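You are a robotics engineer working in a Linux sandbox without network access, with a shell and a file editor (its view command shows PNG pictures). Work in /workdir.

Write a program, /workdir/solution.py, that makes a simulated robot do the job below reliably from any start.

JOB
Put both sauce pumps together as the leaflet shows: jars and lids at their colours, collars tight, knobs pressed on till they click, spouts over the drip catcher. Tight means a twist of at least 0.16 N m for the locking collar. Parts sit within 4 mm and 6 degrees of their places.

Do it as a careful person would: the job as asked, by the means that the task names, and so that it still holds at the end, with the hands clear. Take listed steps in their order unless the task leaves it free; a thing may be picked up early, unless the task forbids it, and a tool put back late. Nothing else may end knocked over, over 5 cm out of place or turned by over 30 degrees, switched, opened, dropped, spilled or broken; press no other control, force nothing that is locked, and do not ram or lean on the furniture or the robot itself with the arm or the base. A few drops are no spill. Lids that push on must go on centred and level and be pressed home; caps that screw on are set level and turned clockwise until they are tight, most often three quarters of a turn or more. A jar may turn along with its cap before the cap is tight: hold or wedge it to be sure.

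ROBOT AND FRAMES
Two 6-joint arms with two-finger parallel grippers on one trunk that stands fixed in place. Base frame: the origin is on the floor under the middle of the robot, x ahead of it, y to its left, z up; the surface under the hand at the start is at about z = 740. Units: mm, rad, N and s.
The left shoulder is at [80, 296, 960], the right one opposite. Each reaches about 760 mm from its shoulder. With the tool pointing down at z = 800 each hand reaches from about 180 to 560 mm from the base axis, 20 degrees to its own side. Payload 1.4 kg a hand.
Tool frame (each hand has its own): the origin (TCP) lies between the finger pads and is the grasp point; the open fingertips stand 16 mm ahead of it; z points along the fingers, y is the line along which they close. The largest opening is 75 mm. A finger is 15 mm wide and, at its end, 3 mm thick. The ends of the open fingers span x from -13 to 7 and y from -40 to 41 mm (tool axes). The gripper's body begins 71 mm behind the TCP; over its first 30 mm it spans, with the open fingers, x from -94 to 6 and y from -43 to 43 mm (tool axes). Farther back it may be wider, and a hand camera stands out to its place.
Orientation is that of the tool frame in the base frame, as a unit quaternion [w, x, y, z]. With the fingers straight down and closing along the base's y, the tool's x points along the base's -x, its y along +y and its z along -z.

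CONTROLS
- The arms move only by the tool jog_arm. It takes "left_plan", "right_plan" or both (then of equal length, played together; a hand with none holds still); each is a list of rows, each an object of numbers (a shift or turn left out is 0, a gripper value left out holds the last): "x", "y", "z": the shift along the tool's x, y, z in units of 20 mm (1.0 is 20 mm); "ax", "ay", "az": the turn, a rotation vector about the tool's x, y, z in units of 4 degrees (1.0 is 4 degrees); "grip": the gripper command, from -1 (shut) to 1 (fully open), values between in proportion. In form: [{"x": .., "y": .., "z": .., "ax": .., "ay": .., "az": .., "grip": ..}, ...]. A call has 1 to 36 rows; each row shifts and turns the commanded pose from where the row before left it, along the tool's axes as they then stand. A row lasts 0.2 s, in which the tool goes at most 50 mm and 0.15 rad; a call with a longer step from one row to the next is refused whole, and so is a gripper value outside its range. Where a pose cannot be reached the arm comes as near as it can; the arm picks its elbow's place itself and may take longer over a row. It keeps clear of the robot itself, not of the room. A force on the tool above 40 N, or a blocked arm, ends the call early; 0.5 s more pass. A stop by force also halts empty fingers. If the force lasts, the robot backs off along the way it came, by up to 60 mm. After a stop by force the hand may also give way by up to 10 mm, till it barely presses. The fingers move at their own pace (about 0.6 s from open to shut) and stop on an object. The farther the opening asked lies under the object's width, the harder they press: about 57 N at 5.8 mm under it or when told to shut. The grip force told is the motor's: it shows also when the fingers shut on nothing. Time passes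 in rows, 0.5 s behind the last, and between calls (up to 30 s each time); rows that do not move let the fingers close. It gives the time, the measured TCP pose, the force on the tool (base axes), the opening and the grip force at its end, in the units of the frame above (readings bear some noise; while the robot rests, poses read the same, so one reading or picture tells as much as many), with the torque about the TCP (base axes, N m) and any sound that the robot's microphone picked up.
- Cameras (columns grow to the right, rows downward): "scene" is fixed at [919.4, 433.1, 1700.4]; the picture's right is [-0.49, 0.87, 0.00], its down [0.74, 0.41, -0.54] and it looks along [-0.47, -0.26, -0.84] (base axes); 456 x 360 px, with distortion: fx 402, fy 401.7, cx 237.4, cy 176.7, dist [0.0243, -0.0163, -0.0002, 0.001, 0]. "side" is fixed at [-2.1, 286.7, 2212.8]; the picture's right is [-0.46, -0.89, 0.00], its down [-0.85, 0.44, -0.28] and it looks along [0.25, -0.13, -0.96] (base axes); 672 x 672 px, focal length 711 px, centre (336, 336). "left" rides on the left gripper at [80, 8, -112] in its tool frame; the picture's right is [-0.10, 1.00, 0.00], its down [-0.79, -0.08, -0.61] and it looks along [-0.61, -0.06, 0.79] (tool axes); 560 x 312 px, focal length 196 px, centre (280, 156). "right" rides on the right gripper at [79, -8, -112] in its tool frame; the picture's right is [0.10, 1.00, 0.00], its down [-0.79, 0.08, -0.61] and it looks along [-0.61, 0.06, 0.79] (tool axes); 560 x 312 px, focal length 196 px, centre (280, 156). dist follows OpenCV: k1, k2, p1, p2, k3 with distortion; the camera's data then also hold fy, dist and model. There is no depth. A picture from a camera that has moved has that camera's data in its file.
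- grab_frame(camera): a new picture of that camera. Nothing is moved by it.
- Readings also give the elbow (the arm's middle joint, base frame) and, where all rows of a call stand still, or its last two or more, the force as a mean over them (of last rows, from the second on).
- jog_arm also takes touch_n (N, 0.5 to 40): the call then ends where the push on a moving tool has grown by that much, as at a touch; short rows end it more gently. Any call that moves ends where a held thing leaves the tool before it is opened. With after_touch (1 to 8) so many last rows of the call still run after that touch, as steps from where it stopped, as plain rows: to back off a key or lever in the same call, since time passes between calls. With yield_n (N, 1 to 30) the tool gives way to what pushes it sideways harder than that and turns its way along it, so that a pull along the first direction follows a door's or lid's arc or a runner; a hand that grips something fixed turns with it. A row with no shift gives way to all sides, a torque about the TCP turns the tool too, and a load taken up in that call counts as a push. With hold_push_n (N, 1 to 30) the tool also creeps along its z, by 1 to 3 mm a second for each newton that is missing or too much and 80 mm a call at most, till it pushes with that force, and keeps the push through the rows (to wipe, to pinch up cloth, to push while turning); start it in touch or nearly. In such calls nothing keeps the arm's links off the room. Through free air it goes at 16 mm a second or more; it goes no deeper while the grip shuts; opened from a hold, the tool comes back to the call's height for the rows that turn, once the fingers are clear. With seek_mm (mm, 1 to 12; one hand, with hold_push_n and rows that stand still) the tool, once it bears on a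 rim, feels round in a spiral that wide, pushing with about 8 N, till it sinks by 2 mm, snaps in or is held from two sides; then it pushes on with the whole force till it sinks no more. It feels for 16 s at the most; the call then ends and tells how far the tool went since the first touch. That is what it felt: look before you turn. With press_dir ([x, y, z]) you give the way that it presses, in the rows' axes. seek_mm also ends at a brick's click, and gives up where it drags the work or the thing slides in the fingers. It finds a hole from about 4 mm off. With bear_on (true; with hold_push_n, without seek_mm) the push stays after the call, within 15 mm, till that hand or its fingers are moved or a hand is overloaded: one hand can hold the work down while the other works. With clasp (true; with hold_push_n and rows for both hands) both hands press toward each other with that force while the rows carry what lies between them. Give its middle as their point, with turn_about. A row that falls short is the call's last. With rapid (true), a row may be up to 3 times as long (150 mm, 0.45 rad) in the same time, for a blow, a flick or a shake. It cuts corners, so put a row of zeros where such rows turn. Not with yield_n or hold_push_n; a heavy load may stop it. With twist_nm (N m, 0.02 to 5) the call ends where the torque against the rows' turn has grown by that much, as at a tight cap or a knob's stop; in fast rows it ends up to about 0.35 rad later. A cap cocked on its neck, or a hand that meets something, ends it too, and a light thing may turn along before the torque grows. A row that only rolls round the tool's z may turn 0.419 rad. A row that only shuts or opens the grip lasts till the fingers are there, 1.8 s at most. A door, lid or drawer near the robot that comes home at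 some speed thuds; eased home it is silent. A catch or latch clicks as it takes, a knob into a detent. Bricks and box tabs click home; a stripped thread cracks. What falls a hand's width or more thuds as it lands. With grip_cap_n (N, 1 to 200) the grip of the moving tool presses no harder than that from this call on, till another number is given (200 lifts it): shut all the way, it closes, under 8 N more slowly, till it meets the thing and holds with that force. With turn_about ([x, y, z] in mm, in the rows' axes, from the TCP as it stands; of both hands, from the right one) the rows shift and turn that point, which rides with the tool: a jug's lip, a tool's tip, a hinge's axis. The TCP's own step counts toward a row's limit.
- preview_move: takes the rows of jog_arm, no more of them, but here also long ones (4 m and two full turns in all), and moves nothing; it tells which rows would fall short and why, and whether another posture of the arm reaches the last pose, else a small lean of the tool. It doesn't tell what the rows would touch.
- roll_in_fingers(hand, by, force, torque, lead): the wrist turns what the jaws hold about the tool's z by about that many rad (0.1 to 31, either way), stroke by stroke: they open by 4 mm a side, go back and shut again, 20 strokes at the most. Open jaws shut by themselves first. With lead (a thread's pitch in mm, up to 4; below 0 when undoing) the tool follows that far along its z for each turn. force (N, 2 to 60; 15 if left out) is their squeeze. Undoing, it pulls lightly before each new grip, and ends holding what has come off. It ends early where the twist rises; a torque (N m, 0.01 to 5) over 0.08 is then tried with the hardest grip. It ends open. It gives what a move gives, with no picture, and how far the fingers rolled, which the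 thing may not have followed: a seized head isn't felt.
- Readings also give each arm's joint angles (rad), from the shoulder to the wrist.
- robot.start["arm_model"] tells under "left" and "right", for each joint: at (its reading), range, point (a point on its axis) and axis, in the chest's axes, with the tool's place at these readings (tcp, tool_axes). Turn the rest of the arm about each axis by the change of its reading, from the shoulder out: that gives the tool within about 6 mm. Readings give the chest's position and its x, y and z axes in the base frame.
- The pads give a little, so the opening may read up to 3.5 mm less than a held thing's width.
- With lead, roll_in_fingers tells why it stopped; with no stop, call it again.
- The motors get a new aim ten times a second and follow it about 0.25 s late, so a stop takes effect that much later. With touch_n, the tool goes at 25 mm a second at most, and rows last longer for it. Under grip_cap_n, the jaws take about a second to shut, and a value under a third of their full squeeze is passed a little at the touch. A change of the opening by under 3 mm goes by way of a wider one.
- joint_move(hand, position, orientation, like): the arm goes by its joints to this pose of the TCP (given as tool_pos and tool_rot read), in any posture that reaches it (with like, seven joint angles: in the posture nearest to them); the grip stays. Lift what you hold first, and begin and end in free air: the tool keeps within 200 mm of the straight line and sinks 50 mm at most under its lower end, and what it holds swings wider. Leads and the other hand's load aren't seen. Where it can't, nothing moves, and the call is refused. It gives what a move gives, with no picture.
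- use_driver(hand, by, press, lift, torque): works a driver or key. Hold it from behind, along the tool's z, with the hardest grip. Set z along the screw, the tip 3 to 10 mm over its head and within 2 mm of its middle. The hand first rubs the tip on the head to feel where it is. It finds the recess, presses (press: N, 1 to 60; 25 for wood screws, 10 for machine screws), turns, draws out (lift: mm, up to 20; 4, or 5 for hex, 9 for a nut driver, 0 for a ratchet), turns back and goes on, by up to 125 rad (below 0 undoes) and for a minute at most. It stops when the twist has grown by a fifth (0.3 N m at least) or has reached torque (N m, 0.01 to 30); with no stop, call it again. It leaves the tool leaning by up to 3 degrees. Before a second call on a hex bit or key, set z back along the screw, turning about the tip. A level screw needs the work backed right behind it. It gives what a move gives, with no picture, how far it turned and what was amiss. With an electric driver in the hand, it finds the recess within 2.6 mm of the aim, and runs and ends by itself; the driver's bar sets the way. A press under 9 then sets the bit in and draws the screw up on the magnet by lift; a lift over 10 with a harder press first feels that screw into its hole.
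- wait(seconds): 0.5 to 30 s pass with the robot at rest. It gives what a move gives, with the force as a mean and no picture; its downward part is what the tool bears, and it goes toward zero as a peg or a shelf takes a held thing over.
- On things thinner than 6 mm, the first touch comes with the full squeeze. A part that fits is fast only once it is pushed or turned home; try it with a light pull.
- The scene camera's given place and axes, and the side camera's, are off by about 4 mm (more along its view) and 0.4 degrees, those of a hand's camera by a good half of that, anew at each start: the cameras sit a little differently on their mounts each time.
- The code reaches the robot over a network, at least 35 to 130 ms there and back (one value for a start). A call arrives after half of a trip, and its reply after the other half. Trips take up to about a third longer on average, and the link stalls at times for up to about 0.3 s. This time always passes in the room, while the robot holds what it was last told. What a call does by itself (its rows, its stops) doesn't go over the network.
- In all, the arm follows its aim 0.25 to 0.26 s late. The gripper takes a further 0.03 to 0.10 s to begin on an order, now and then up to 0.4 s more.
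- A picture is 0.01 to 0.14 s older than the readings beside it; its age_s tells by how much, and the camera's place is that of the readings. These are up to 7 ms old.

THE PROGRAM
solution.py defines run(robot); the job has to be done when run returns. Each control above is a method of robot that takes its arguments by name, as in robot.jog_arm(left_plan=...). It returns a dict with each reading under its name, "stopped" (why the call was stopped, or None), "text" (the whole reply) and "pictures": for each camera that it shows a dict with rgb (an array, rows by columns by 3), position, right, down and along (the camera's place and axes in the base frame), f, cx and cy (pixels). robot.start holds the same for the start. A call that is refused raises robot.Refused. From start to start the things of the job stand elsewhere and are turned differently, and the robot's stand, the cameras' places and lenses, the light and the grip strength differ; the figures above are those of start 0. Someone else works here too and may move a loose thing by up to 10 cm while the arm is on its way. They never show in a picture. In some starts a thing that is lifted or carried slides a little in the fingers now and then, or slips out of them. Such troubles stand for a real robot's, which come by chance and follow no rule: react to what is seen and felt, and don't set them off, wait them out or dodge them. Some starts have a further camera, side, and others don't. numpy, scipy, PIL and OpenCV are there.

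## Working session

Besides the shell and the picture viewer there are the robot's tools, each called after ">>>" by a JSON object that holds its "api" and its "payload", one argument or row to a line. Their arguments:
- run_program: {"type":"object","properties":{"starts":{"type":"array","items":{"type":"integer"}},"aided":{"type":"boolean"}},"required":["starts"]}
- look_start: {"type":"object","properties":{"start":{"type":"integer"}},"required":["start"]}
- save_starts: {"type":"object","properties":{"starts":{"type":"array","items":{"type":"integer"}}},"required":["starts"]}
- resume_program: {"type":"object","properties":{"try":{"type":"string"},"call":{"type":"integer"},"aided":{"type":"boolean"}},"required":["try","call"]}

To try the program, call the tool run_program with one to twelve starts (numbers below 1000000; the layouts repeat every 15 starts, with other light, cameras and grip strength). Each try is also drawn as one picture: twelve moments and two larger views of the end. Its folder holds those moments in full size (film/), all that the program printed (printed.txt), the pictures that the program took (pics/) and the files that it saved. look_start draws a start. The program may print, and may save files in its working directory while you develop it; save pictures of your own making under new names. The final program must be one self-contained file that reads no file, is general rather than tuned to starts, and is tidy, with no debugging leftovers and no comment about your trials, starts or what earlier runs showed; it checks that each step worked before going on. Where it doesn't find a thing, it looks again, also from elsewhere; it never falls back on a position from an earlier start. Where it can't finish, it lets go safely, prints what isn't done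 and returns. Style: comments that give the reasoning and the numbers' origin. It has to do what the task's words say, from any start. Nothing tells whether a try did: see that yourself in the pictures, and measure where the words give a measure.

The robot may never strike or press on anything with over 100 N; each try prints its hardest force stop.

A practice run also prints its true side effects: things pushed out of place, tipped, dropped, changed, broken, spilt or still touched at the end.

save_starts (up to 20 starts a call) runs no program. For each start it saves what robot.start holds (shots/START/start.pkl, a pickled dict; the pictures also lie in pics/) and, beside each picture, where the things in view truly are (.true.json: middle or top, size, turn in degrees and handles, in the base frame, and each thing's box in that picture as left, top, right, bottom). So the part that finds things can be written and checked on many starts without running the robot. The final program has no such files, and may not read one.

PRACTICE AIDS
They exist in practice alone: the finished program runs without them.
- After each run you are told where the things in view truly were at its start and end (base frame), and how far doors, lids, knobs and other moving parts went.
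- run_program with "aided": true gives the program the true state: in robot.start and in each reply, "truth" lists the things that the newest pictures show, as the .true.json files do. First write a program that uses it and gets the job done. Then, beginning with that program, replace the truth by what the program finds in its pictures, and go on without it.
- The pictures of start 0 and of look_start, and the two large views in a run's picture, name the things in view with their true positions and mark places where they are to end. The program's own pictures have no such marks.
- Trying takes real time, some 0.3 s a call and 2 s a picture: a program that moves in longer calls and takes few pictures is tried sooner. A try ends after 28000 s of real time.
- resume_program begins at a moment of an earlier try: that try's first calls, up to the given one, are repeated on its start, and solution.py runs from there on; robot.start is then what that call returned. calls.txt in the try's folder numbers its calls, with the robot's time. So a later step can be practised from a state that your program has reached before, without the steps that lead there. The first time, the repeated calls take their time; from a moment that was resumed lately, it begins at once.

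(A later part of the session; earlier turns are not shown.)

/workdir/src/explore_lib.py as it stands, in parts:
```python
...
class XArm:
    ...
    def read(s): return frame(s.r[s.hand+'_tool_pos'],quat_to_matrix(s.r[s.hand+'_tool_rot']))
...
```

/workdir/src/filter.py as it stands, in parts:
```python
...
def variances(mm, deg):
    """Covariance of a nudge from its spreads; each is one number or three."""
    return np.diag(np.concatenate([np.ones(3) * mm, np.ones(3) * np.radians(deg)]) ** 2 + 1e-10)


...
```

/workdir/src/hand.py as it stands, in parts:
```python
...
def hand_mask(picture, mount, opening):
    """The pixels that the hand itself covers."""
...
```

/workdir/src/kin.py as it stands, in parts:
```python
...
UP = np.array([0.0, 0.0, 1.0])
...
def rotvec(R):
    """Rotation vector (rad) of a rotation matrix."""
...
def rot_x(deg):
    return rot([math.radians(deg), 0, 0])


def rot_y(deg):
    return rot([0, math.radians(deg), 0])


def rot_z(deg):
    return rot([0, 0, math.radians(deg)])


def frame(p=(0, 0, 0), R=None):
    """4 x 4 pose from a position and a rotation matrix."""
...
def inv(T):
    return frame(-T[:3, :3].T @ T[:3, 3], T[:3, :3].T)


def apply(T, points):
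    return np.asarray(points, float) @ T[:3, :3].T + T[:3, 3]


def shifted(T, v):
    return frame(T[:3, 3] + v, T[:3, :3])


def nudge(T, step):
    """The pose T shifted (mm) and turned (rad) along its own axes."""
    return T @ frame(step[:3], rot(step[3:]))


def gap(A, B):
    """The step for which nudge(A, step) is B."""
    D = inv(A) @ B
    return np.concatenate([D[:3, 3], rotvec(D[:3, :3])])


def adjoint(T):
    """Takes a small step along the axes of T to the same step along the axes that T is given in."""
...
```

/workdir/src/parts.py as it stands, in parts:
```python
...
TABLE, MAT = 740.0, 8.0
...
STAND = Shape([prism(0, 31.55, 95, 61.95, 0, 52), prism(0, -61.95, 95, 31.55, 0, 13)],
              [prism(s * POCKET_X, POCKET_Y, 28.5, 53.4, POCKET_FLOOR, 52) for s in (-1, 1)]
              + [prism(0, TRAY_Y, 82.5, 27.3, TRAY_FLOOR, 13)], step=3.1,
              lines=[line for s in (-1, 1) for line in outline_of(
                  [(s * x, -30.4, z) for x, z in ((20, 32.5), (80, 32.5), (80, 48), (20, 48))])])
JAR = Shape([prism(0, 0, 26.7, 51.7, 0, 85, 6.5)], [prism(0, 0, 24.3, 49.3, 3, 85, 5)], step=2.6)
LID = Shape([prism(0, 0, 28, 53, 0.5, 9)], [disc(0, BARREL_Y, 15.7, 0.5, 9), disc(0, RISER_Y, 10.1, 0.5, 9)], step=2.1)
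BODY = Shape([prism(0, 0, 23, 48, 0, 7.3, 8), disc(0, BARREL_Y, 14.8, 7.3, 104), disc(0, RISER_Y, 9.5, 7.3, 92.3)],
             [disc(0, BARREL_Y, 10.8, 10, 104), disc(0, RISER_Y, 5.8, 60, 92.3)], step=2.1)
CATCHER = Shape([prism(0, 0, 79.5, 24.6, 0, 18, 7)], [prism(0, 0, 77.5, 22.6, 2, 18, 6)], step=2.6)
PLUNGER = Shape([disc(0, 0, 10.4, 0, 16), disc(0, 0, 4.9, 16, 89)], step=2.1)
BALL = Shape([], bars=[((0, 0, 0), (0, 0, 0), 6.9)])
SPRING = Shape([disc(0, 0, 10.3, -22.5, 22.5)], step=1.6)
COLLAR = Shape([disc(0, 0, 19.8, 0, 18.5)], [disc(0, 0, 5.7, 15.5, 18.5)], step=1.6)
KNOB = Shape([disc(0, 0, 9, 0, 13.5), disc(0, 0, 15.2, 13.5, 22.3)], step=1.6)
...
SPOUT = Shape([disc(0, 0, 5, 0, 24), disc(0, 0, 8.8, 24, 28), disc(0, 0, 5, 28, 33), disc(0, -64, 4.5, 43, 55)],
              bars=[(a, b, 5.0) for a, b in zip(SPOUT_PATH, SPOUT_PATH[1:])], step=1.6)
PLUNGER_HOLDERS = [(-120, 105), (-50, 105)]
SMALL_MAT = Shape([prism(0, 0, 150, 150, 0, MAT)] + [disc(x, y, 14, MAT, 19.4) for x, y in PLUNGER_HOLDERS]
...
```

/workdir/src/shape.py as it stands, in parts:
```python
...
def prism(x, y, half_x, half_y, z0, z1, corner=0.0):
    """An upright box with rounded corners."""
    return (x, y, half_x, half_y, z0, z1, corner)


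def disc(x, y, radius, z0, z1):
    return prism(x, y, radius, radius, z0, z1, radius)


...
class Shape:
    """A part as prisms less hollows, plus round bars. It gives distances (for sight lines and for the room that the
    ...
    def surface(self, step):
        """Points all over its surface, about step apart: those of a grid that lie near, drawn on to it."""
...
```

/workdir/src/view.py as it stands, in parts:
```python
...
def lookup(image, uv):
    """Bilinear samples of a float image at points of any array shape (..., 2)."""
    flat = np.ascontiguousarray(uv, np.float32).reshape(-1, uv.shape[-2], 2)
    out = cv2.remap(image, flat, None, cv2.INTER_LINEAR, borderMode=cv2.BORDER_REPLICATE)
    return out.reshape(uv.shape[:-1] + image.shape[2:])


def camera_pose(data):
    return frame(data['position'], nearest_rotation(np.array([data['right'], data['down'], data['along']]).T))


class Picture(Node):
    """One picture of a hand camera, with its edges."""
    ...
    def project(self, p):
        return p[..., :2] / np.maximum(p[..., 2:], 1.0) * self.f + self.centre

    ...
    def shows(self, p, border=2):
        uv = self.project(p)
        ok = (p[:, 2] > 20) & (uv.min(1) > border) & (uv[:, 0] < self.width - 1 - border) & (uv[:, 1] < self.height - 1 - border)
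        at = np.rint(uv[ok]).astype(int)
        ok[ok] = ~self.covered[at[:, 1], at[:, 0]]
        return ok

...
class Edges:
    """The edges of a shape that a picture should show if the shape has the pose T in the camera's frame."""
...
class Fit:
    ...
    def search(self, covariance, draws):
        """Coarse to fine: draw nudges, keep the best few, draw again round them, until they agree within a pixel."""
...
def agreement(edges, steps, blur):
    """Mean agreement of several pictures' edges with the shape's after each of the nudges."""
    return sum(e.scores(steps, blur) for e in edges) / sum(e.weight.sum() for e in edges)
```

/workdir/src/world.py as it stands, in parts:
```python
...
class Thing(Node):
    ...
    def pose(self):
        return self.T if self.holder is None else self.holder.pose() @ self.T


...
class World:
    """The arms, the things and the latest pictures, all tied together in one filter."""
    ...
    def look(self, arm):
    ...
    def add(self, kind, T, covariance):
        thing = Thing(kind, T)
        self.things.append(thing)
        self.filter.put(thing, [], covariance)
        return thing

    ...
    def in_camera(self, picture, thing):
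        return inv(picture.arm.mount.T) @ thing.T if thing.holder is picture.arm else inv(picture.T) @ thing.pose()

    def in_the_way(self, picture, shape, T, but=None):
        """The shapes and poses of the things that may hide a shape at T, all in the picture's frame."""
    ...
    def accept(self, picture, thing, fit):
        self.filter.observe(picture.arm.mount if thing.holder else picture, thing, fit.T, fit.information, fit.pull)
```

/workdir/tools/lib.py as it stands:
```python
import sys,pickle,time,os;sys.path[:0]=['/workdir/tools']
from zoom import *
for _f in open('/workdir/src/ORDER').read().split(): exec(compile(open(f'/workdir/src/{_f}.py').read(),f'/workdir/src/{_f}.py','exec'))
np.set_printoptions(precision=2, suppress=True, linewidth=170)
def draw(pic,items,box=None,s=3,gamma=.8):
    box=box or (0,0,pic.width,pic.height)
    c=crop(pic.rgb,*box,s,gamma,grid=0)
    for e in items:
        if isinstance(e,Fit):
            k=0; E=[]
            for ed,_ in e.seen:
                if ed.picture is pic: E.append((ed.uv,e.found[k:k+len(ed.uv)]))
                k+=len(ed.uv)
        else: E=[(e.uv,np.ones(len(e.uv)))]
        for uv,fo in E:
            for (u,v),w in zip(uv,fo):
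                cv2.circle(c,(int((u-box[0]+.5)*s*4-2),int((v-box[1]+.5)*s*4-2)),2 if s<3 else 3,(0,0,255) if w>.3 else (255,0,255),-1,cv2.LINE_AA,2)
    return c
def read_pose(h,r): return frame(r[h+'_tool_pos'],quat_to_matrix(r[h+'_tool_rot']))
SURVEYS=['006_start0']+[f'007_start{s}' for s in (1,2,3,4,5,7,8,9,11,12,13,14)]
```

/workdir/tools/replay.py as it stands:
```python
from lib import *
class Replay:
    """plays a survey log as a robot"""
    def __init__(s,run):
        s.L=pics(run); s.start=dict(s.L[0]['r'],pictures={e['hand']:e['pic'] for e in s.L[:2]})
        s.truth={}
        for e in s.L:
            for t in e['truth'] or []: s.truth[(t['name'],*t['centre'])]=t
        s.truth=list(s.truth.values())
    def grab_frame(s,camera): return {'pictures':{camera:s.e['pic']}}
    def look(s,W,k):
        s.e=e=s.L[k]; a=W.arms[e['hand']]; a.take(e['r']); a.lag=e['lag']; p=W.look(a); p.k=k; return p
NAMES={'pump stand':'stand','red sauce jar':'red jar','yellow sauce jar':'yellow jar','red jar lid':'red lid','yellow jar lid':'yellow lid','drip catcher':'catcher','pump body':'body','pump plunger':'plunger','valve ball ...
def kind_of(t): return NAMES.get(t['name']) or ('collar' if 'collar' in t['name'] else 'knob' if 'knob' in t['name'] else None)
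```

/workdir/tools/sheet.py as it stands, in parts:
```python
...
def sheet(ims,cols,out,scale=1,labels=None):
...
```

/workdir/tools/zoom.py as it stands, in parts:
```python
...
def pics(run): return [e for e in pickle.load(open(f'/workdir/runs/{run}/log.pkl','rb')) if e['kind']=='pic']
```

```bash
cd /workdir; cat > tools/ortho.py <<'E'
from replay import *
REG=pickle.load(open('/workdir/view/reg.pkl','rb'))
def load(run):
    L=pics(run); P=[]
    for k,T in REG[run]['cams'].items():
        e=L[k]; p=Picture(e['pic']); p.T=T; p.k=k; h=e['hand']
        p.covered=hand_mask(p,inv(read_pose(h,L[0]['r']))@camera_pose(L[0 if h=='left' else 1]['pic']),e['r'][h+'_grip_width']); P.append(p)
    return P
def ortho(P,F,u,v,step=1.,best=False):
    """plane z=0 of frame F; u: x range (columns), v: y range (rows, top = high)"""
    X,Y=np.meshgrid(np.arange(*u,step),np.arange(v[1],v[0],-step)); pts=apply(F,np.stack([X,Y,0*X],-1).reshape(-1,3)); S=[];D=[]
    for p in P:
        c=apply(inv(p.T),pts); ok=p.shows(c); im=lookup(p.rgb.astype(np.float32),p.project(c).reshape(*X.shape,2)); im[~ok.reshape(X.shape)]=np.nan; S.append(im)
        d=np.linalg.norm(c,axis=1)**2/np.abs((p.T[:3,3]-F[:3,3])@F[:3,2])**.8; D.append(np.where(ok,d,1e12).reshape(X.shape))
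    S=np.array(S); 
    if best: return np.nan_to_num(np.take_along_axis(S,np.argmin(D,0)[None,:,:,None],0)[0]).astype(np.uint8)
    import warnings; warnings.simplefilter('ignore')
    return np.nan_to_num(np.nanmedian(S,0)).astype(np.uint8)
E
OMP_NUM_THREADS=1 python - <<'E'
import sys;sys.path.insert(0,'/workdir/tools')
from ortho import *
out=[]
for run in [SURVEYS[i] for i in (0,2,4,11)]:
    P=load(run); out.append(ortho(P,frame([0,0,748],rot_z(-90)),(-900,700),(120,900),2.))
sheet(out,2,'view/a.png',1)
for run in SURVEYS:
    th=dict(REG[run]['things']); a,b=th['small mat'],th['lid mat']; pl=[T for n,T in REG[run]['things'] if n=='plunger']
    print(run,a[:3,3],round(math.degrees(rotvec(a[:3,:3])[2]),1),b[:3,3]-a[:3,3],round(math.degrees(rotvec(b[:3,:3])[2]),1),[(inv(a)@T)[:2,3] for T in pl],(inv(b)@th['red lid'])[:3,3],(inv(b)@th['yellow lid'])[:3,3])
E
```

```text
006_start0 [ 445.06 -123.28  740.05] -90.4 [ -8.17 582.76  -0.09] -86.2 [array([-118.51,  104.4 ]), array([-48.46, 104.84])] [105.72 -73.95  19.91] [105.5   69.33  19.66]
007_start1 [ 494.8  -122.97  739.95] -90.2 [ -0.27 573.18   0.11] -89.9 [array([-118.01,  104.82]), array([-47.81, 105.  ])] [105.4  -74.9   19.52] [105.53  68.36  19.99]
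007_start2 [ 394.58 -122.86  740.19] -90.2 [ -0.09 572.58  -0.12] -89.9 [array([-117.89,  105.18]), array([-47.99, 105.37])] [105.08 -74.57  19.94] [105.13  68.58  19.92]
007_start3 [ 444.01 -172.63  740.12] -90.2 [  0.18 572.85  -0.13] -90.0 [array([-117.72,  105.4 ]), array([-47.63, 105.73])] [105.45 -74.45  20.05] [105.35  68.75  20.33]
007_start4 [ 494.33 -223.37  740.32] -90.5 [ -0.66 573.47  -0.34] -90.1 [array([-118.51,  105.03]), array([-48.4, 105.5])] [105.01 -73.63  19.95] [104.76  69.54  20.08]
007_start5 [ 494.37 -222.79  740.11] -90.2 [-11.89 576.26  -0.07] -92.8 [array([-117.73,  105.13]), array([-47.71, 105.65])] [105.05 -73.55  19.67] [104.24  69.41  20.14]
007_start7 [ 394.36 -222.63  740.2 ] -90.2 [  6.31 583.46  -0.02] -93.0 [array([-117.51,  105.01]), array([-47.51, 105.45])] [104.92 -74.62  19.69] [104.62  68.6   19.98]
007_start8 [ 394.13 -172.66  740.21] -90.3 [ -8.6  598.78  -0.24] -82.4 [array([-118.05,  105.19]), array([-48.08, 105.78])] [105.35 -74.44  20.3 ] [105.34  68.4   20.14]
007_start9 [ 444.6  -223.26  740.2 ] -90.2 [-14.84 615.38  -0.14] -86.2 [array([-117.96,  104.93]), array([-48.12, 105.24])] [105.27 -73.86  19.89] [105.1   69.04  20.07]
007_start11 [457.56 -64.24 739.99] -91.1 [ -7.95 561.88   0.09] -91.1 [array([-118.11,  105.05]), array([-48.32, 105.  ])] [103.67 -74.05  19.86] [103.7   68.78  19.99]
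007_start12 [ 493.02 -166.73  740.24] -90.2 [ -5.9  573.38  -0.32] -92.2 [array([-117.65,  105.54]), array([-47.45, 105.84])] [105.26 -73.8   20.05] [105.38  69.44  20.11]
007_start13 [ 344.9  -172.67  740.2 ] -90.0 [ -0.33 572.4   -0.32] -89.8 [array([-117.29,  105.14]), array([-47.24, 105.31])] [104.87 -74.95  19.82] [105.15  68.25  20.17]
007_start14 [ 394.49 -172.56  740.15] -90.0 [-20.49 615.91  -0.19] -92.0 [array([-117.15,  105.31]), array([-47.18, 105.35])] [106.25 -74.79  20.41] [105.79  68.6   20.25]
```

View /workdir/view/a.png

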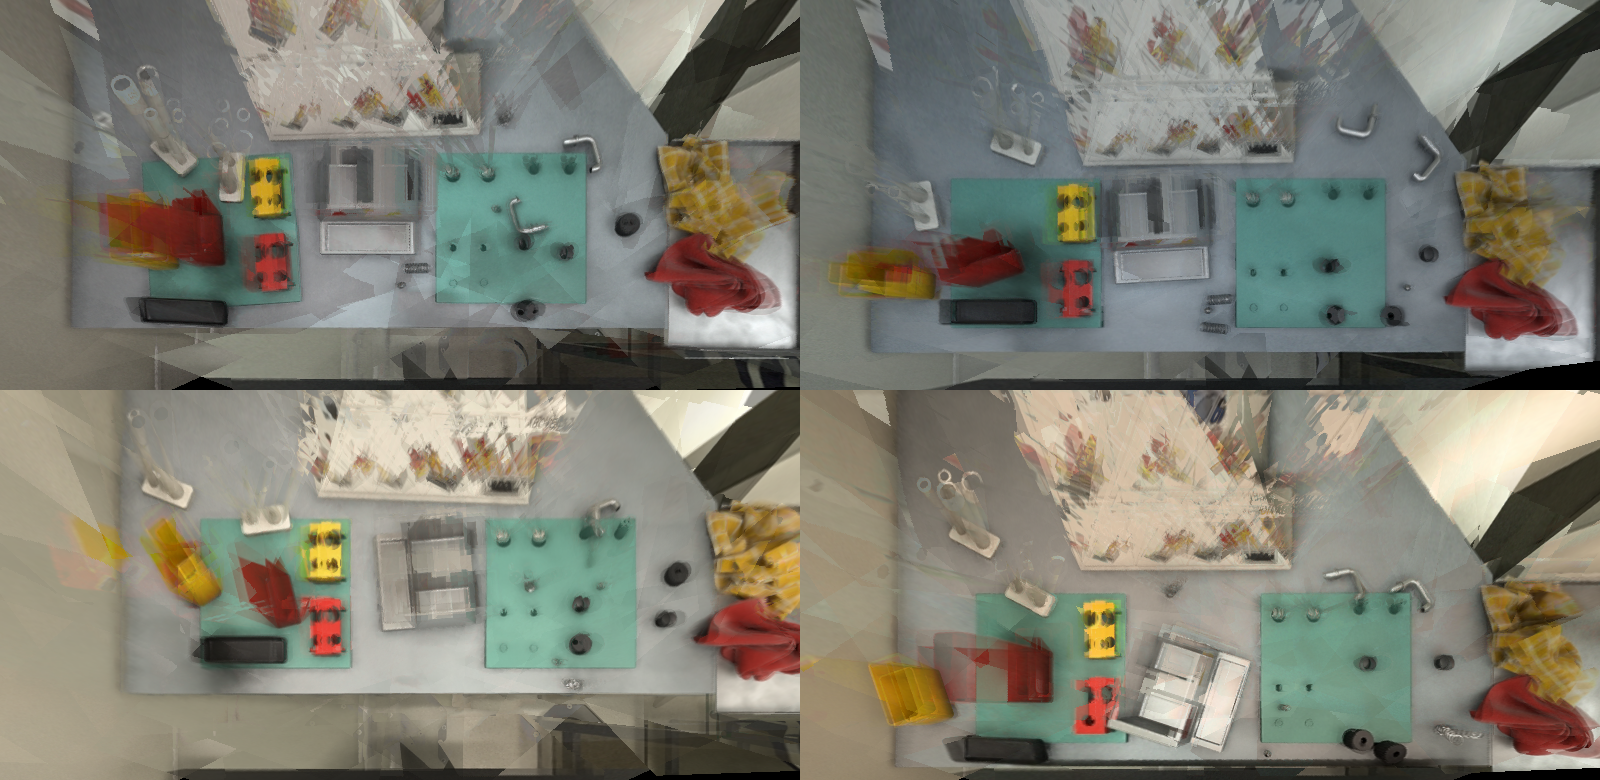

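```bash
cd /workdir; OMP_NUM_THREADS=1 python - <<'E'
import sys;sys.path.insert(0,'/workdir/tools')
from ortho import *
from scipy.optimize import minimize
out=[]
for run in [SURVEYS[i] for i in (0,1,4,9,11,12)]:
    P=load(run); m=dict(REG[run]['things'])['small mat']
    G=[cv2.GaussianBlur(p.rgb.astype(np.float32).mean(2),(0,0),1.5) for p in P]; G=[g-cv2.GaussianBlur(g,(0,0),8) for g in G]
    def F(x): return frame([m[0,3]+x[0],m[1,3]+275,740],rot_z(-90+x[2])@rot_x(90-x[1]))
    X,Y=np.meshgrid(np.arange(-170,170,3.),np.arange(20,280,3.)); pts=np.stack([X,Y,0*X],-1).reshape(-1,3)
    def cost(x):
        w=apply(F(x),pts); S=[];O=[]
        for p,g in zip(P,G):
            c=apply(inv(p.T),w); ok=p.shows(c)&(np.linalg.norm(c,axis=1)<600); S.append(lookup(g,p.project(c)[None])[0]*ok); O.append(ok)
        S=np.array(S); n=np.sum(O,0); return -((S.sum(0)**2-(S**2).sum(0)).sum()/((S**2).sum(0)*(n-1)).sum())
    b=min(((cost((a,t,0)),a,t) for a in range(165,225,8) for t in range(5,35,3)))
    r=minimize(cost,[b[1],b[2],0],method='Nelder-Mead',options=dict(initial_simplex=np.array([b[1],b[2],0])+np.vstack([np.zeros(3),np.diag([4,2,1])])))
    print(run,m[:2,3],r.x,r.fun); out.append(ortho(P,F(r.x),(-270,270),(-20,340),1.))
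sheet(out,3,'view/a.png',1)
E
```

```text
006_start0 [ 445.06 -123.28] [181.56  23.94   1.52] -0.9164530300861775
007_start1 [ 494.8  -122.97] [188.39  23.94   0.52] -0.8505255283724662
007_start4 [ 494.33 -223.37] [186.53  24.06  -2.19] -0.8780890985454441
007_start11 [457.56 -64.24] [181.81  24.1   -0.16] -0.8676903272325096
007_start13 [ 344.9  -172.67] [196.63  24.09  -0.05] -0.8942998436960682
007_start14 [ 394.49 -172.56] [181.02  23.91  -0.06] -0.8698340478406126
```

View /workdir/view/a.png

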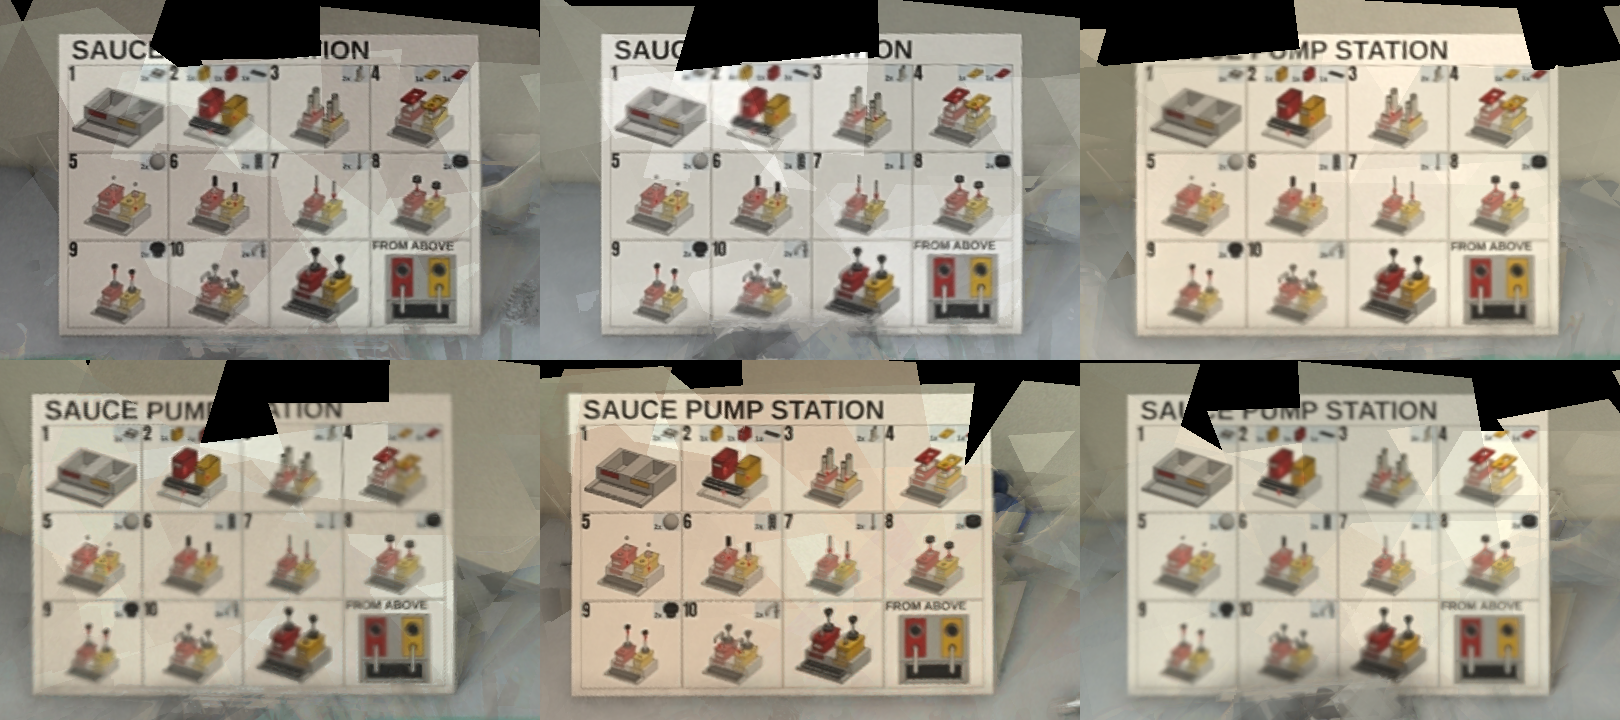

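```bash
cd /workdir; python - <<'E'
s=open('/workdir/src/parts.py').read()
a=s.index('PLUNGER_HOLDERS =')
s=s[:a]+'''PLUNGER_HOLDERS = [(-117.8, 105.2), (-47.8, 105.4)]
SPOUT_HOLDERS = [(40.5, 116.5), (112.2, 116.5)]
LID_RAILS = [(105.2, -74.3), (105.2, 68.8)]
SMALL_MAT = Shape([prism(0, 0, 150, 150, 0, MAT)] + [disc(x, y, 14, MAT, 19.4) for x, y in PLUNGER_HOLDERS]
                  + [disc(x, -40.5, 6.8, MAT, 19.6) for x in (-117.5, -57.5)]
                  + [disc(x, y, 9.2, MAT, 33.5) for x, y in SPOUT_HOLDERS],
                  [disc(x, y, 5.7, 10, 33.5) for x, y in SPOUT_HOLDERS]
                  + [disc(x, y, 10.7, MAT, 19.4) for x, y in PLUNGER_HOLDERS], step=4.1)
LID_MAT = Shape([prism(0, 0, 150, 150, 0, MAT)]
                + [prism(x, y + s * 42.5, 36, 4, MAT, 19.5) for x, y in LID_RAILS for s in (-1, 1)], step=4.1)
LEAFLET = Shape([prism(0, 0, 210, 149.5, -2, 0)], step=8.0,
                lines=[((x, -142.5, 0), (x, 119.5, 0)) for x in (-101, 0, 101)] + [((-202, y, 0), (202, y, 0)) for y in (-55.5, 32, 119.5)])


class Kind:
    """What is known of a kind of part: how many there are, its tint, and the poses in which it rests on level ground,
    each with the turn about the vertical after which it looks the same (0 if it is round)."""

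    def __init__(self, name, count, shape, tint, rests, round_=False, step=4.0):
        self.name, self.count, self.shape, self.tint, self.rests, self.round = name, count, shape, tint, rests, round_
        self.cloud = shape.surface(step)


def lifted(z, R=None):
    return frame((0, 0, z), R)


LEVEL = np.eye(4)
KINDS = {k.name: k for k in [
    Kind('small mat', 1, SMALL_MAT, 'green', [(LEVEL, 360)]),
    Kind('lid mat', 1, LID_MAT, 'green', [(LEVEL, 360)]),
    Kind('leaflet', 1, LEAFLET, 'grey', [(lifted(142, rot_x(66)), 360)], step=10.0),
    Kind('stand', 1, STAND, 'grey', [(LEVEL, 360)]),
    *[Kind(colour + ' jar', 1, JAR, colour, [(LEVEL, 180)]) for colour in ('red', 'yellow')],
    *[Kind(colour + ' lid', 1, LID, colour, [(lifted(12), 360), (LEVEL, 360)]) for colour in ('red', 'yellow')],
    Kind('catcher', 1, CATCHER, 'black', [(LEVEL, 180)]),
    Kind('body', 2, BODY, 'grey', [(LEVEL, 360)], step=3.0),
    Kind('plunger', 2, PLUNGER, 'grey', [(LEVEL, 0)], True, 3.0),
    Kind('ball', 2, BALL, 'grey', [(lifted(7), 0)], True, 3.0),
    Kind('spring', 2, SPRING, 'grey', [(lifted(22.5), 0), (lifted(10.4, rot_y(90)), 180)], True, 3.0),
    Kind('collar', 2, COLLAR, 'black', [(LEVEL, 0)], True, 3.0),
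    Kind('knob', 2, KNOB, 'black', [(LEVEL, 0)], True, 3.0),
    Kind('spout', 2, SPOUT, 'grey', [(lifted(7.5, rot_y(s * 93)), 360) for s in (-1, 1)], step=3.0)]}
'''
open('/workdir/src/parts.py','w').write(s)
E
cat > src/find.py <<'E'


# ---------------------------------------------------------------- finding things

def ramp(value, low, high):
    return np.clip((value - low) / (high - low), 0, 1).astype(np.float32)


def tints(picture):
    """For each tint, how much each pixel has it. Grey things are like the table in hue, so their edges stand for them."""
    if not hasattr(picture, 'tints'):
        smooth = cv2.GaussianBlur(picture.rgb, (0, 0), 0.8)
        r, g, b = smooth.astype(np.float32).transpose(2, 0, 1) + 8
        top = np.maximum(np.maximum(r, g), b)
        usual = np.percentile(top[~picture.covered], 55)
        found = {'red': ramp((r - np.maximum(g, b)) / top, 0.3, 0.5),
                 'yellow': ramp((np.minimum(r, g) - b) / top, 0.3, 0.45),
                 'green': ramp((g - r) / top, 0.15, 0.27) * ramp((g - b) / top, -0.1, -0.03)}
        found['black'] = ramp(top / usual, 0.62, 0.42) * (1 - found['red'])
        # Taken in the green channel, where the mat is as bright as the table.
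        busy = np.hypot(picture.gx[..., 1], picture.gy[..., 1])
        taken = cv2.dilate(np.maximum.reduce([found[k] for k in ('red', 'yellow')]), np.ones((5, 5)))
        found['grey'] = ramp(cv2.GaussianBlur(busy, (0, 0), 1.5), 1.5, 5) * (1 - taken)
        picture.tints = found
    return picture.tints


def silhouette(picture, kind, T, grow):
    """The pixels that a part at T (in the picture's frame) covers, and so many mm round them."""
    mask = np.zeros(picture.covered.shape, np.uint8)
    p = apply(T, kind.cloud)
    p = p[p[:, 2] > 40]
    uv = np.rint(picture.project(p)).astype(int)
    inside = (uv >= 0).all(1) & (uv < [picture.width, picture.height]).all(1)
    size = np.ceil((kind.step / 2 + grow) * picture.f / p[:, 2]).astype(int)
    for n in np.unique(size[inside]):
        dots = np.zeros_like(mask)
        dots[tuple(uv[inside & (size == n)].T[::-1])] = 1
        mask |= cv2.dilate(dots, cv2.getStructuringElement(cv2.MORPH_ELLIPSE, (2 * n + 1, 2 * n + 1)))
    return mask > 0


class Finder:
    """Finds parts in the pictures that the world holds. Tints, summed over all pictures on a map of the table, propose
    places; there the parts' edges are fitted in several pictures at once. What is found is masked out."""

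    CELL = 4.0

    def __init__(self, world, low=(120, -620), high=(850, 850)):
        self.world, self.pictures = world, list(world.pictures)
        self.cells = np.stack(np.meshgrid(*[np.arange(a, b, self.CELL) for a, b in zip(low, high)], indexing='ij'), -1)
        self.explained = {picture: picture.covered.copy() for picture in self.pictures}

    def heat(self, tint, height, size):
        """How much of the tint the pictures show at that height over each cell, on average over size mm."""
        xy = self.cells.reshape(-1, 2)
        points = np.column_stack([xy, self.world.ground(xy) + height])
        total, weight = np.zeros((2, len(xy)))
        for picture in self.pictures:
            p = apply(inv(picture.T), points)
            at = np.flatnonzero(picture.shows(p))
            u, v = np.rint(picture.project(p[at])).astype(int).T
            w = ~self.explained[picture][v, u] * (300 / np.linalg.norm(p[at], axis=1)) ** 3
            total[at] += w * tints(picture)[tint][v, u]
            weight[at] += w
        total, weight = [cv2.GaussianBlur(a.reshape(self.cells.shape[:2]), (0, 0), size / self.CELL) for a in (total, weight)]
        return total / (weight + 0.25)

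    def explain(self, thing):
        for picture in self.pictures:
            T = self.world.in_camera(picture, thing)
            if thing.kind.tint == 'green':  # things lie on the mats, so only their edges are accounted for
                lines = np.zeros(picture.covered.shape, np.uint8)
                u, v = np.rint(Edges(picture, thing.shape, T, most=9999).uv).astype(int).T
                lines[v, u] = 1
                self.explained[picture] |= cv2.dilate(lines, np.ones((7, 7))) > 0
            else:
                self.explained[picture] |= silhouette(picture, thing.kind, T, 2.0)

    def views(self, shape, T, most):
        """The nearest pictures that show a shape at T unhidden, as a fit takes them."""
        probes = apply(T, shape.middle + 0.3 * (shape.high - shape.low) * np.vstack([np.eye(3), -np.eye(3)]))
        ranked = []
        for picture in self.pictures:
            C = inv(picture.T)
            p = apply(C, probes)
            ok = picture.shows(p)
            if ok.sum() >= 3:
                u, v = np.rint(picture.project(p[ok])).astype(int).T
                ranked.append((((~self.explained[picture][v, u]).sum() + 1) / np.linalg.norm(p.mean(0)) ** 2, picture, C))
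        ranked.sort(key=lambda r: -r[0])
        return [(picture, C, self.world.in_the_way(picture, shape, C @ T)) for _, picture, C in ranked[:most]]

    def scan(self, kind, spot, reach, keep):
        """The best few resting poses of a kind with its middle near the spot, by a coarse match of edges."""
        shape, found = kind.shape, []
        shifts = np.linspace(-reach, reach, 2 * min(10, math.ceil(reach / 2.5)) + 1)
        for rest, period in kind.rests:
            rest = shifted(rest, -apply(rest, shape.middle) * [1, 1, 0])
            base = frame((*spot, self.world.ground(spot[None])[0]))
            views = self.views(shape, base @ rest, 3)
            stride = 30 if shape.radius < 100 else 15
            grid = np.stack(np.meshgrid(shifts, shifts, np.radians([-stride / 3, 0, stride / 3] if period else [0])), -1).reshape(-1, 3)
            moves = np.zeros((len(grid), 6))
            moves[:, [0, 1, 5]] = grid
            for yaw in range(0, period or 1, stride):
                U = frame(R=rot_z(yaw)) @ rest
                edges = [Edges(picture, shape, C @ base @ U, others, 70) for picture, C, others in views]
                edges = [e for e in edges if len(e.p) >= 12]
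                if edges:
                    worth = agreement(edges, moves @ adjoint(inv(U)).T, 1.4 if shape.radius < 35 else 2.8)
                    found.append((worth.max(), nudge(base, moves[worth.argmax()]) @ U))
        return [T for _, T in sorted(found, key=lambda f: -f[0])[:keep]]

    def settle(self, kind, T):
        """Fits a part from a rough resting pose."""
        T = self.world.grounded(kind, T)
        return Fit(self.views(kind.shape, T, 4), kind.shape, T, self.world.resting(kind, T, 4.0, 7.0), 700)

    def adopt(self, kind, T):
        """Adds a part to the world, and lets every picture have its say on it."""
        thing = self.world.add(kind, T, self.world.resting(kind, T, 1.5, 2.0))
        for picture in self.pictures:
            self.world.study(picture, [thing])
        self.explain(thing)
        return thing

    def find_mats(self):
        """The two green mats come first: they are large enough to be fitted while the arms' errors are still unknown."""
        green = np.uint8(self.heat('green', MAT, 8) > 0.25)
        outlines = cv2.findContours(green, cv2.RETR_EXTERNAL, cv2.CHAIN_APPROX_SIMPLE)[0]
        boxes = [cv2.minAreaRect(c) for c in sorted(outlines, key=cv2.contourArea)[-2:]]
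        for name, ((j, i), size, angle) in zip(('small mat', 'lid mat'), sorted(boxes)):
            T = frame((*self.cells[round(i), round(j)], TABLE), rot_z(-90 + (45 - angle) % 90 - 45))
            self.world.add(KINDS[name], T, variances([15, 15, 0.2], [0.05, 0.05, 4]))
E
python - <<'E'
s=open('/workdir/src/parts.py').read()
s=s.replace("self.cloud = shape.surface(step)","self.cloud, self.step = shape.surface(step), step")
open('/workdir/src/parts.py','w').write(s)
s=open('/workdir/src/world.py').read()
s+='''
    def study(self, picture, things=None):
        """Fits the things, the largest first, and takes in the good fits. Gives each thing's fit."""
        fits = {}
        for thing in sorted(self.things if things is None else things, key=lambda t: -t.shape.radius):
            if thing.holder in (None, picture.arm):
                fit = fits[thing] = self.fit(picture, thing)
                fit.good = fit.count > 20 and fit.score > 0.4 and fit.surprise < 5
                if fit.good:
                    self.accept(picture, thing, fit)
        return fits

    def mats(self):
        return [thing for thing in self.things if thing.kind.tint == 'green']

    def ground(self, xy):
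        """Height of the table or mat at each of the places."""
        z = np.full(len(xy), TABLE)
        for mat in self.mats():
            z[np.abs((xy - mat.T[:2, 3]) @ mat.T[:2, :2]).max(1) < 150] = TABLE + MAT
        return z

    def underside(self, kind, T):
        """The ground's heights under the part's lowest points."""
        p = apply(T, kind.cloud)
        return self.ground(p[p[:, 2] < p[:, 2].min() + 6, :2])

    def grounded(self, kind, T):
        """A scanned pose, moved up or down if it has come to lie over other ground."""
        lowest = apply(T, kind.cloud)[:, 2].min()
        if lowest > TABLE + MAT + 3:
            return T
        return shifted(T, UP * (self.underside(kind, T).mean() - lowest))

    def resting(self, kind, T, mm, deg):
        """Covariance of a resting part's pose. It is level, unless it lies across the edge of a mat."""
        ground = np.hstack([self.underside(kind, shifted(T, (x, y, 0))) for x in (-mm, mm) for y in (-mm, mm)])
        rise, lean = (0.3, 0.15) if np.ptp(ground) == 0 else (0.7 * mm, deg)
        if kind.name == 'spout':
            rise, lean = max(rise, 1.0), max(lean, 2.0)
        middle = frame(apply(T, kind.shape.middle))
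        A = adjoint(inv(T) @ middle)
        return self.spinless(kind, A @ variances([mm, mm, rise], [lean, lean, deg]) @ A.T)

    @staticmethod
    def spinless(kind, covariance):
        """A round part's turn about its axis can't be seen and does not matter, so it is held fixed."""
        free = np.array([1, 1, 1, kind.name != 'ball', kind.name != 'ball', not kind.round], float)
        return covariance * np.outer(free, free) + variances(0.01, 0.01)
'''
open('/workdir/src/world.py','w').write(s)
E
echo "kin filter shape view hand arm parts world find" > src/ORDER
cat > tools/det0.py <<'E'
from replay import *
REG=pickle.load(open('/workdir/view/reg.pkl','rb'))
out=[]
for run in SURVEYS:
    t0=time.time(); R=Replay(run); W=World(R)
    for k in range(2,18): R.look(W,k)
    F=Finder(W); F.find_mats(); th=dict(REG[run]['things'])
    e0=[gap(th[m.name],m.T)[[0,1,5]]*[1,1,57] for m in W.mats()]
    log=[]
    for rep in range(2):
      todo=[(p,m) for p in W.pictures for m in W.mats()]
      def shown(pm):
        p,m=pm; return Edges(p,m.shape,W.in_camera(p,m),most=9999).weight.sum()
      todo.sort(key=lambda pm:-shown(pm))
      for p,m in todo:
        if shown((p,m))<80 or (p,m) in log: continue
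        f=W.study(p,[m])[m]
        if f.good: log.append((p,m))
    err=[np.linalg.norm(gap(REG[run]['cams'][p.k],p.T)*[1,1,1,300,300,300]) for p in W.pictures]
    print(run,*e0,len(log),*[gap(th[m.name],m.T)[[0,1,5]]*[1,1,57] for m in W.mats()],np.round(err).astype(int),round(time.time()-t0),flush=True)
E
OMP_NUM_THREADS=1 python tools/det0.py
```

```text
006_start0 [-11.16 -17.14   1.92] [ 10.08 -21.6   -0.59] 16 [-1.38 -5.68  0.1 ] [ 0.66 -4.29 -0.37] [4 4 4 4 4 3 4 3 6 6 6 6 5 7 6 6] 2
007_start1 [-10.9  -22.83   0.18] [ 14.17 -26.56  -1.43] 23 [ 3.67  0.67 -0.21] [ 2.8   3.96 -0.42] [4 4 5 6 7 5 4 4 3 5 5 4 4 5 4 3] 1
007_start2 [-14.83 -10.63  -0.81] [ 13.69 -26.5   -1.17] 17 [ 3.7   0.07 -0.71] [ 4.32  8.51 -1.25] [10  9 12 13 12  9 10 10  5  5  4  5  5  5  5  5] 1
007_start3 [ -0.59 -12.02   0.2 ] [ 4.23 -8.19  0.04] 21 [-1.85 -7.04  0.49] [ -1.63 -11.53   0.37] [10 10 12 12 11 11  9 10  7  8  7  7  6  9  7  6] 1
007_start4 [ -7.17 -22.39   1.5 ] [ 10.13 -13.65  -1.53] 18 [-2.76 -1.06  1.04] [-2.58 -7.    0.63] [ 6  6  9 11 11  7  4 10  6  6  5  5  6  6  4  5] 1
007_start5 [  5.34 -30.35  -1.79] [13.97 -9.8   0.68] 16 [-8.21  4.49  1.24] [-6.81 -7.63  1.25] [ 9  8 11 12 14 11  7 11  6  8  9 10  9  9  8 11] 1
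007_start7 [ -2.58 -10.37   0.22] [  5.5  -12.39  -0.47] 12 [-2.49 -5.2   0.46] [-2.02 -8.34  0.28] [ 7  8  9  9 11  9  8  9  6  7  8  7  5  7  6  5] 1
007_start8 [ 3.37 -6.11 -1.44] [-1.02  6.66 -0.99] 20 [-4.88 -9.54  0.95] [ -8.02 -17.04   0.67] [15 15 17 18 20 18 15 18 12 11 11 10  8 10 10  8] 1
007_start9 [-11.22 -12.64   0.21] [  2.66 -21.99  -1.52] 17 [ 3.45 -2.34 -0.62] [ 3.36  5.44 -0.75] [ 8  7  9  9 10  7  6  8  5  5  5  7  6  5  4 10] 1
007_start11 [-4.05 -9.64  1.14] [ 90.17 -27.93  -0.18] 13 [ 1.85  0.24 -0.64] [ 90.17 -27.93  -0.18] [ 4  4  8 11 11  6  3  8  7  7  6  7  8  4  6  5] 2
007_start12 [-18.71  -5.1    0.25] [  5.63 -78.96   2.15] 14 [ 12.14 -11.64  -1.15] [ 10.95 -40.93   0.78] [11 12 15 15 14 11 13 12 16 15 17 18 18 15 15 18] 2
007_start13 [ 3.33 -4.9   3.89] [ 3.72 -0.58 -0.16] 15 [-1.84 -1.86  0.19] [-0.26 -3.41 -0.18] [3 4 5 6 6 4 3 5 6 4 5 6 6 6 3 6] 1
007_start14 [-12.55 -10.5   -2.63] [ 35.12   7.2  -19.44] 14 [ 9.05 -9.46 -1.41] [ 5.62  5.95 -2.  ] [10 12 14 16 13 13 11 13 14 11 13 15 13 13 12 13] 1
```

```bash
cd /workdir; python - <<'E'
s=open('/workdir/src/find.py').read()
a=s.index('    def find_mats')
s=s[:a]+'''    def find_mats(self):
        """The two green mats come first: they are large enough to be fitted while the arms' errors are still unknown.
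        Each is the square that covers the most green; the one with the small parts' holders is on the right."""
        green, side = np.minimum(self.heat('green', MAT, 4) * 2, 1).astype(np.float32), round(300 / self.CELL)
        found = []
        for _ in range(2):
            best = (0,)
            for yaw in range(-20, 21, 2):
                turn = cv2.getRotationMatrix2D((side * 0.7, side * 0.7), -yaw, 1)
                turn[:, 2] += turn[:, :2] @ [side * 0.2, side * 0.2]
                square = cv2.warpAffine(np.ones((side, side), np.float32), turn, (round(side * 1.4) | 1,) * 2)
                covered = cv2.filter2D(green, -1, square, borderType=cv2.BORDER_CONSTANT)
                at = np.unravel_index(covered.argmax(), covered.shape)
                best = max(best, (covered[at], *self.cells[at], -yaw))
            if best[0] < 0.2 * side ** 2:
                return
            found.append(frame((*best[1:3], TABLE), rot_z(best[3] - 90)))
            green[np.abs(self.cells - best[1:3]).max(-1) < 190] = 0
        for name, T in zip(('small mat', 'lid mat'), sorted(found, key=lambda T: T[1, 3])):
            self.world.add(KINDS[name], T, variances([15, 15, 0.2], [0.05, 0.05, 4]))
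        # The pictures that show most of a mat go first, and narrow down where the others have to search.
        pairs = [(picture, mat) for picture in self.pictures for mat in self.world.mats()]
        for _ in range(2):
            shown = {(p, m): Edges(p, m.shape, self.world.in_camera(p, m), most=9999).weight.sum() for p, m in pairs}
            pairs = [(p, m) for p, m in sorted(pairs, key=shown.get, reverse=True)
                     if shown[p, m] > 80 and not self.world.study(p, [m])[m].good]
        for mat in self.world.mats():
            self.explain(mat)
'''
open('/workdir/src/find.py','w').write(s)
E
cat > tools/det0.py <<'E'
from replay import *
REG=pickle.load(open('/workdir/view/reg.pkl','rb'))
out=[]
for run in SURVEYS:
    t0=time.time(); R=Replay(run); W=World(R)
    for k in range(2,18): R.look(W,k)
    F=Finder(W); e0=[]; add=W.add; th=dict(REG[run]['things'])
    def add2(k,T,c): e0.append(gap(th[k.name],T)[[0,1,5]]*[1,1,57]); return add(k,T,c)
    W.add=add2
    F.find_mats(); G=th['small mat']@inv(W.things[0].T)
    err=[np.linalg.norm(gap(REG[run]['cams'][p.k],G@p.T)*[1,1,1,300,300,300]) for p in W.pictures]
    print(run,*e0,*[gap(th[m.name],G@m.T)[[0,1,5]]*[1,1,57] for m in W.mats()[1:]],np.round(err).astype(int),round(time.time()-t0),flush=True)
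    if len(out)<3: out+=[np.uint8(255*np.clip(np.dstack([F.heat('grey',8,4)]*3),0,1))[::-1,::-1],np.uint8(255*np.clip(np.dstack([F.heat('red',20,4),F.heat('yellow',20,4),F.heat('black',12,4)]),0,1))[::-1,::-1]]
sheet(out,2,'view/a.png',2)
E
OMP_NUM_THREADS=1 python tools/det0.py
```

```text
006_start0 [-11.16 -17.14   0.38] [ 10.35 -17.6   -1.77] [ 1.57  1.15 -0.34] [3 3 4 6 5 2 6 3 6 6 3 3 4 2 3 3] 2
007_start1 [-10.9  -22.83   0.18] [ 18.17 -26.56  -0.1 ] [-0.59  1.29 -0.19] [2 2 2 3 4 2 2 2 3 4 4 4 5 4 3 3] 1
007_start2 [-10.82 -14.61   0.17] [  9.69 -26.5   -0.05] [ 0.47  1.36 -0.53] [5 4 4 5 5 3 6 3 2 2 2 4 5 2 2 3] 1
007_start3 [ 3.4 -8.   0.2] [ 4.23 -8.19  0.04] [ 0.16  0.39 -0.13] [1 1 1 4 2 2 1 2 1 2 1 2 2 2 2 2] 1
007_start4 [-11.17 -22.43   0.5 ] [ 10.14 -17.65  -1.89] [-0.3   3.89 -0.4 ] [5 4 5 4 5 3 6 4 5 2 3 5 7 2 3 5] 2
007_start5 [  1.32 -26.36  -3.73] [  6.17 -14.19  -1.18] [-0.36  0.71  0.03] [2 2 2 3 3 1 2 2 4 3 2 3 4 3 2 4] 2
007_start7 [ -2.58 -10.37   0.22] [ 5.29 -8.4  -0.97] [ 0.02  1.69 -0.16] [2 2 4 5 6 1 3 4 1 1 2 2 1 2 1 1] 2
007_start8 [-0.63 -6.14  0.34] [6.91 5.6  0.42] [-0.87  1.72 -0.35] [2 2 4 4 3 2 3 3 5 2 4 6 6 3 2 5] 1
007_start9 [-11.22 -12.64   2.2 ] [  6.38 -26.25  -1.81] [-1.47  1.63 -0.08] [6 3 5 4 6 6 4 6 2 1 1 1 2 1 2 3] 1
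007_start11 [ -3.97 -13.64  -0.85] [ 22.19 -29.2    1.06] [-1.55 -2.1   0.23] [ 3  2  5  8  8  6  1  8  8  7  7  9 11  5  5  7] 1
007_start12 [-18.69  -9.1    2.24] [  3.52 -23.     0.16] [-0.72  1.18 -0.24] [2 2 2 3 3 2 2 2 3 4 4 4 5 2 2 4] 1
007_start13 [ 3.33 -4.9   3.99] [  3.65 -24.58  -2.15] [ 1.42  0.31 -0.36] [ 5  5  7 10  9  6  5  8  4  2  4  4  4  4  3  5] 1
007_start14 [-12.55 -10.5    0.02] [ 15.82 -13.47  -0.03] [-3.15  0.12 -0.45] [1 1 3 5 4 3 1 4 5 4 3 3 4 4 4 3] 1
```

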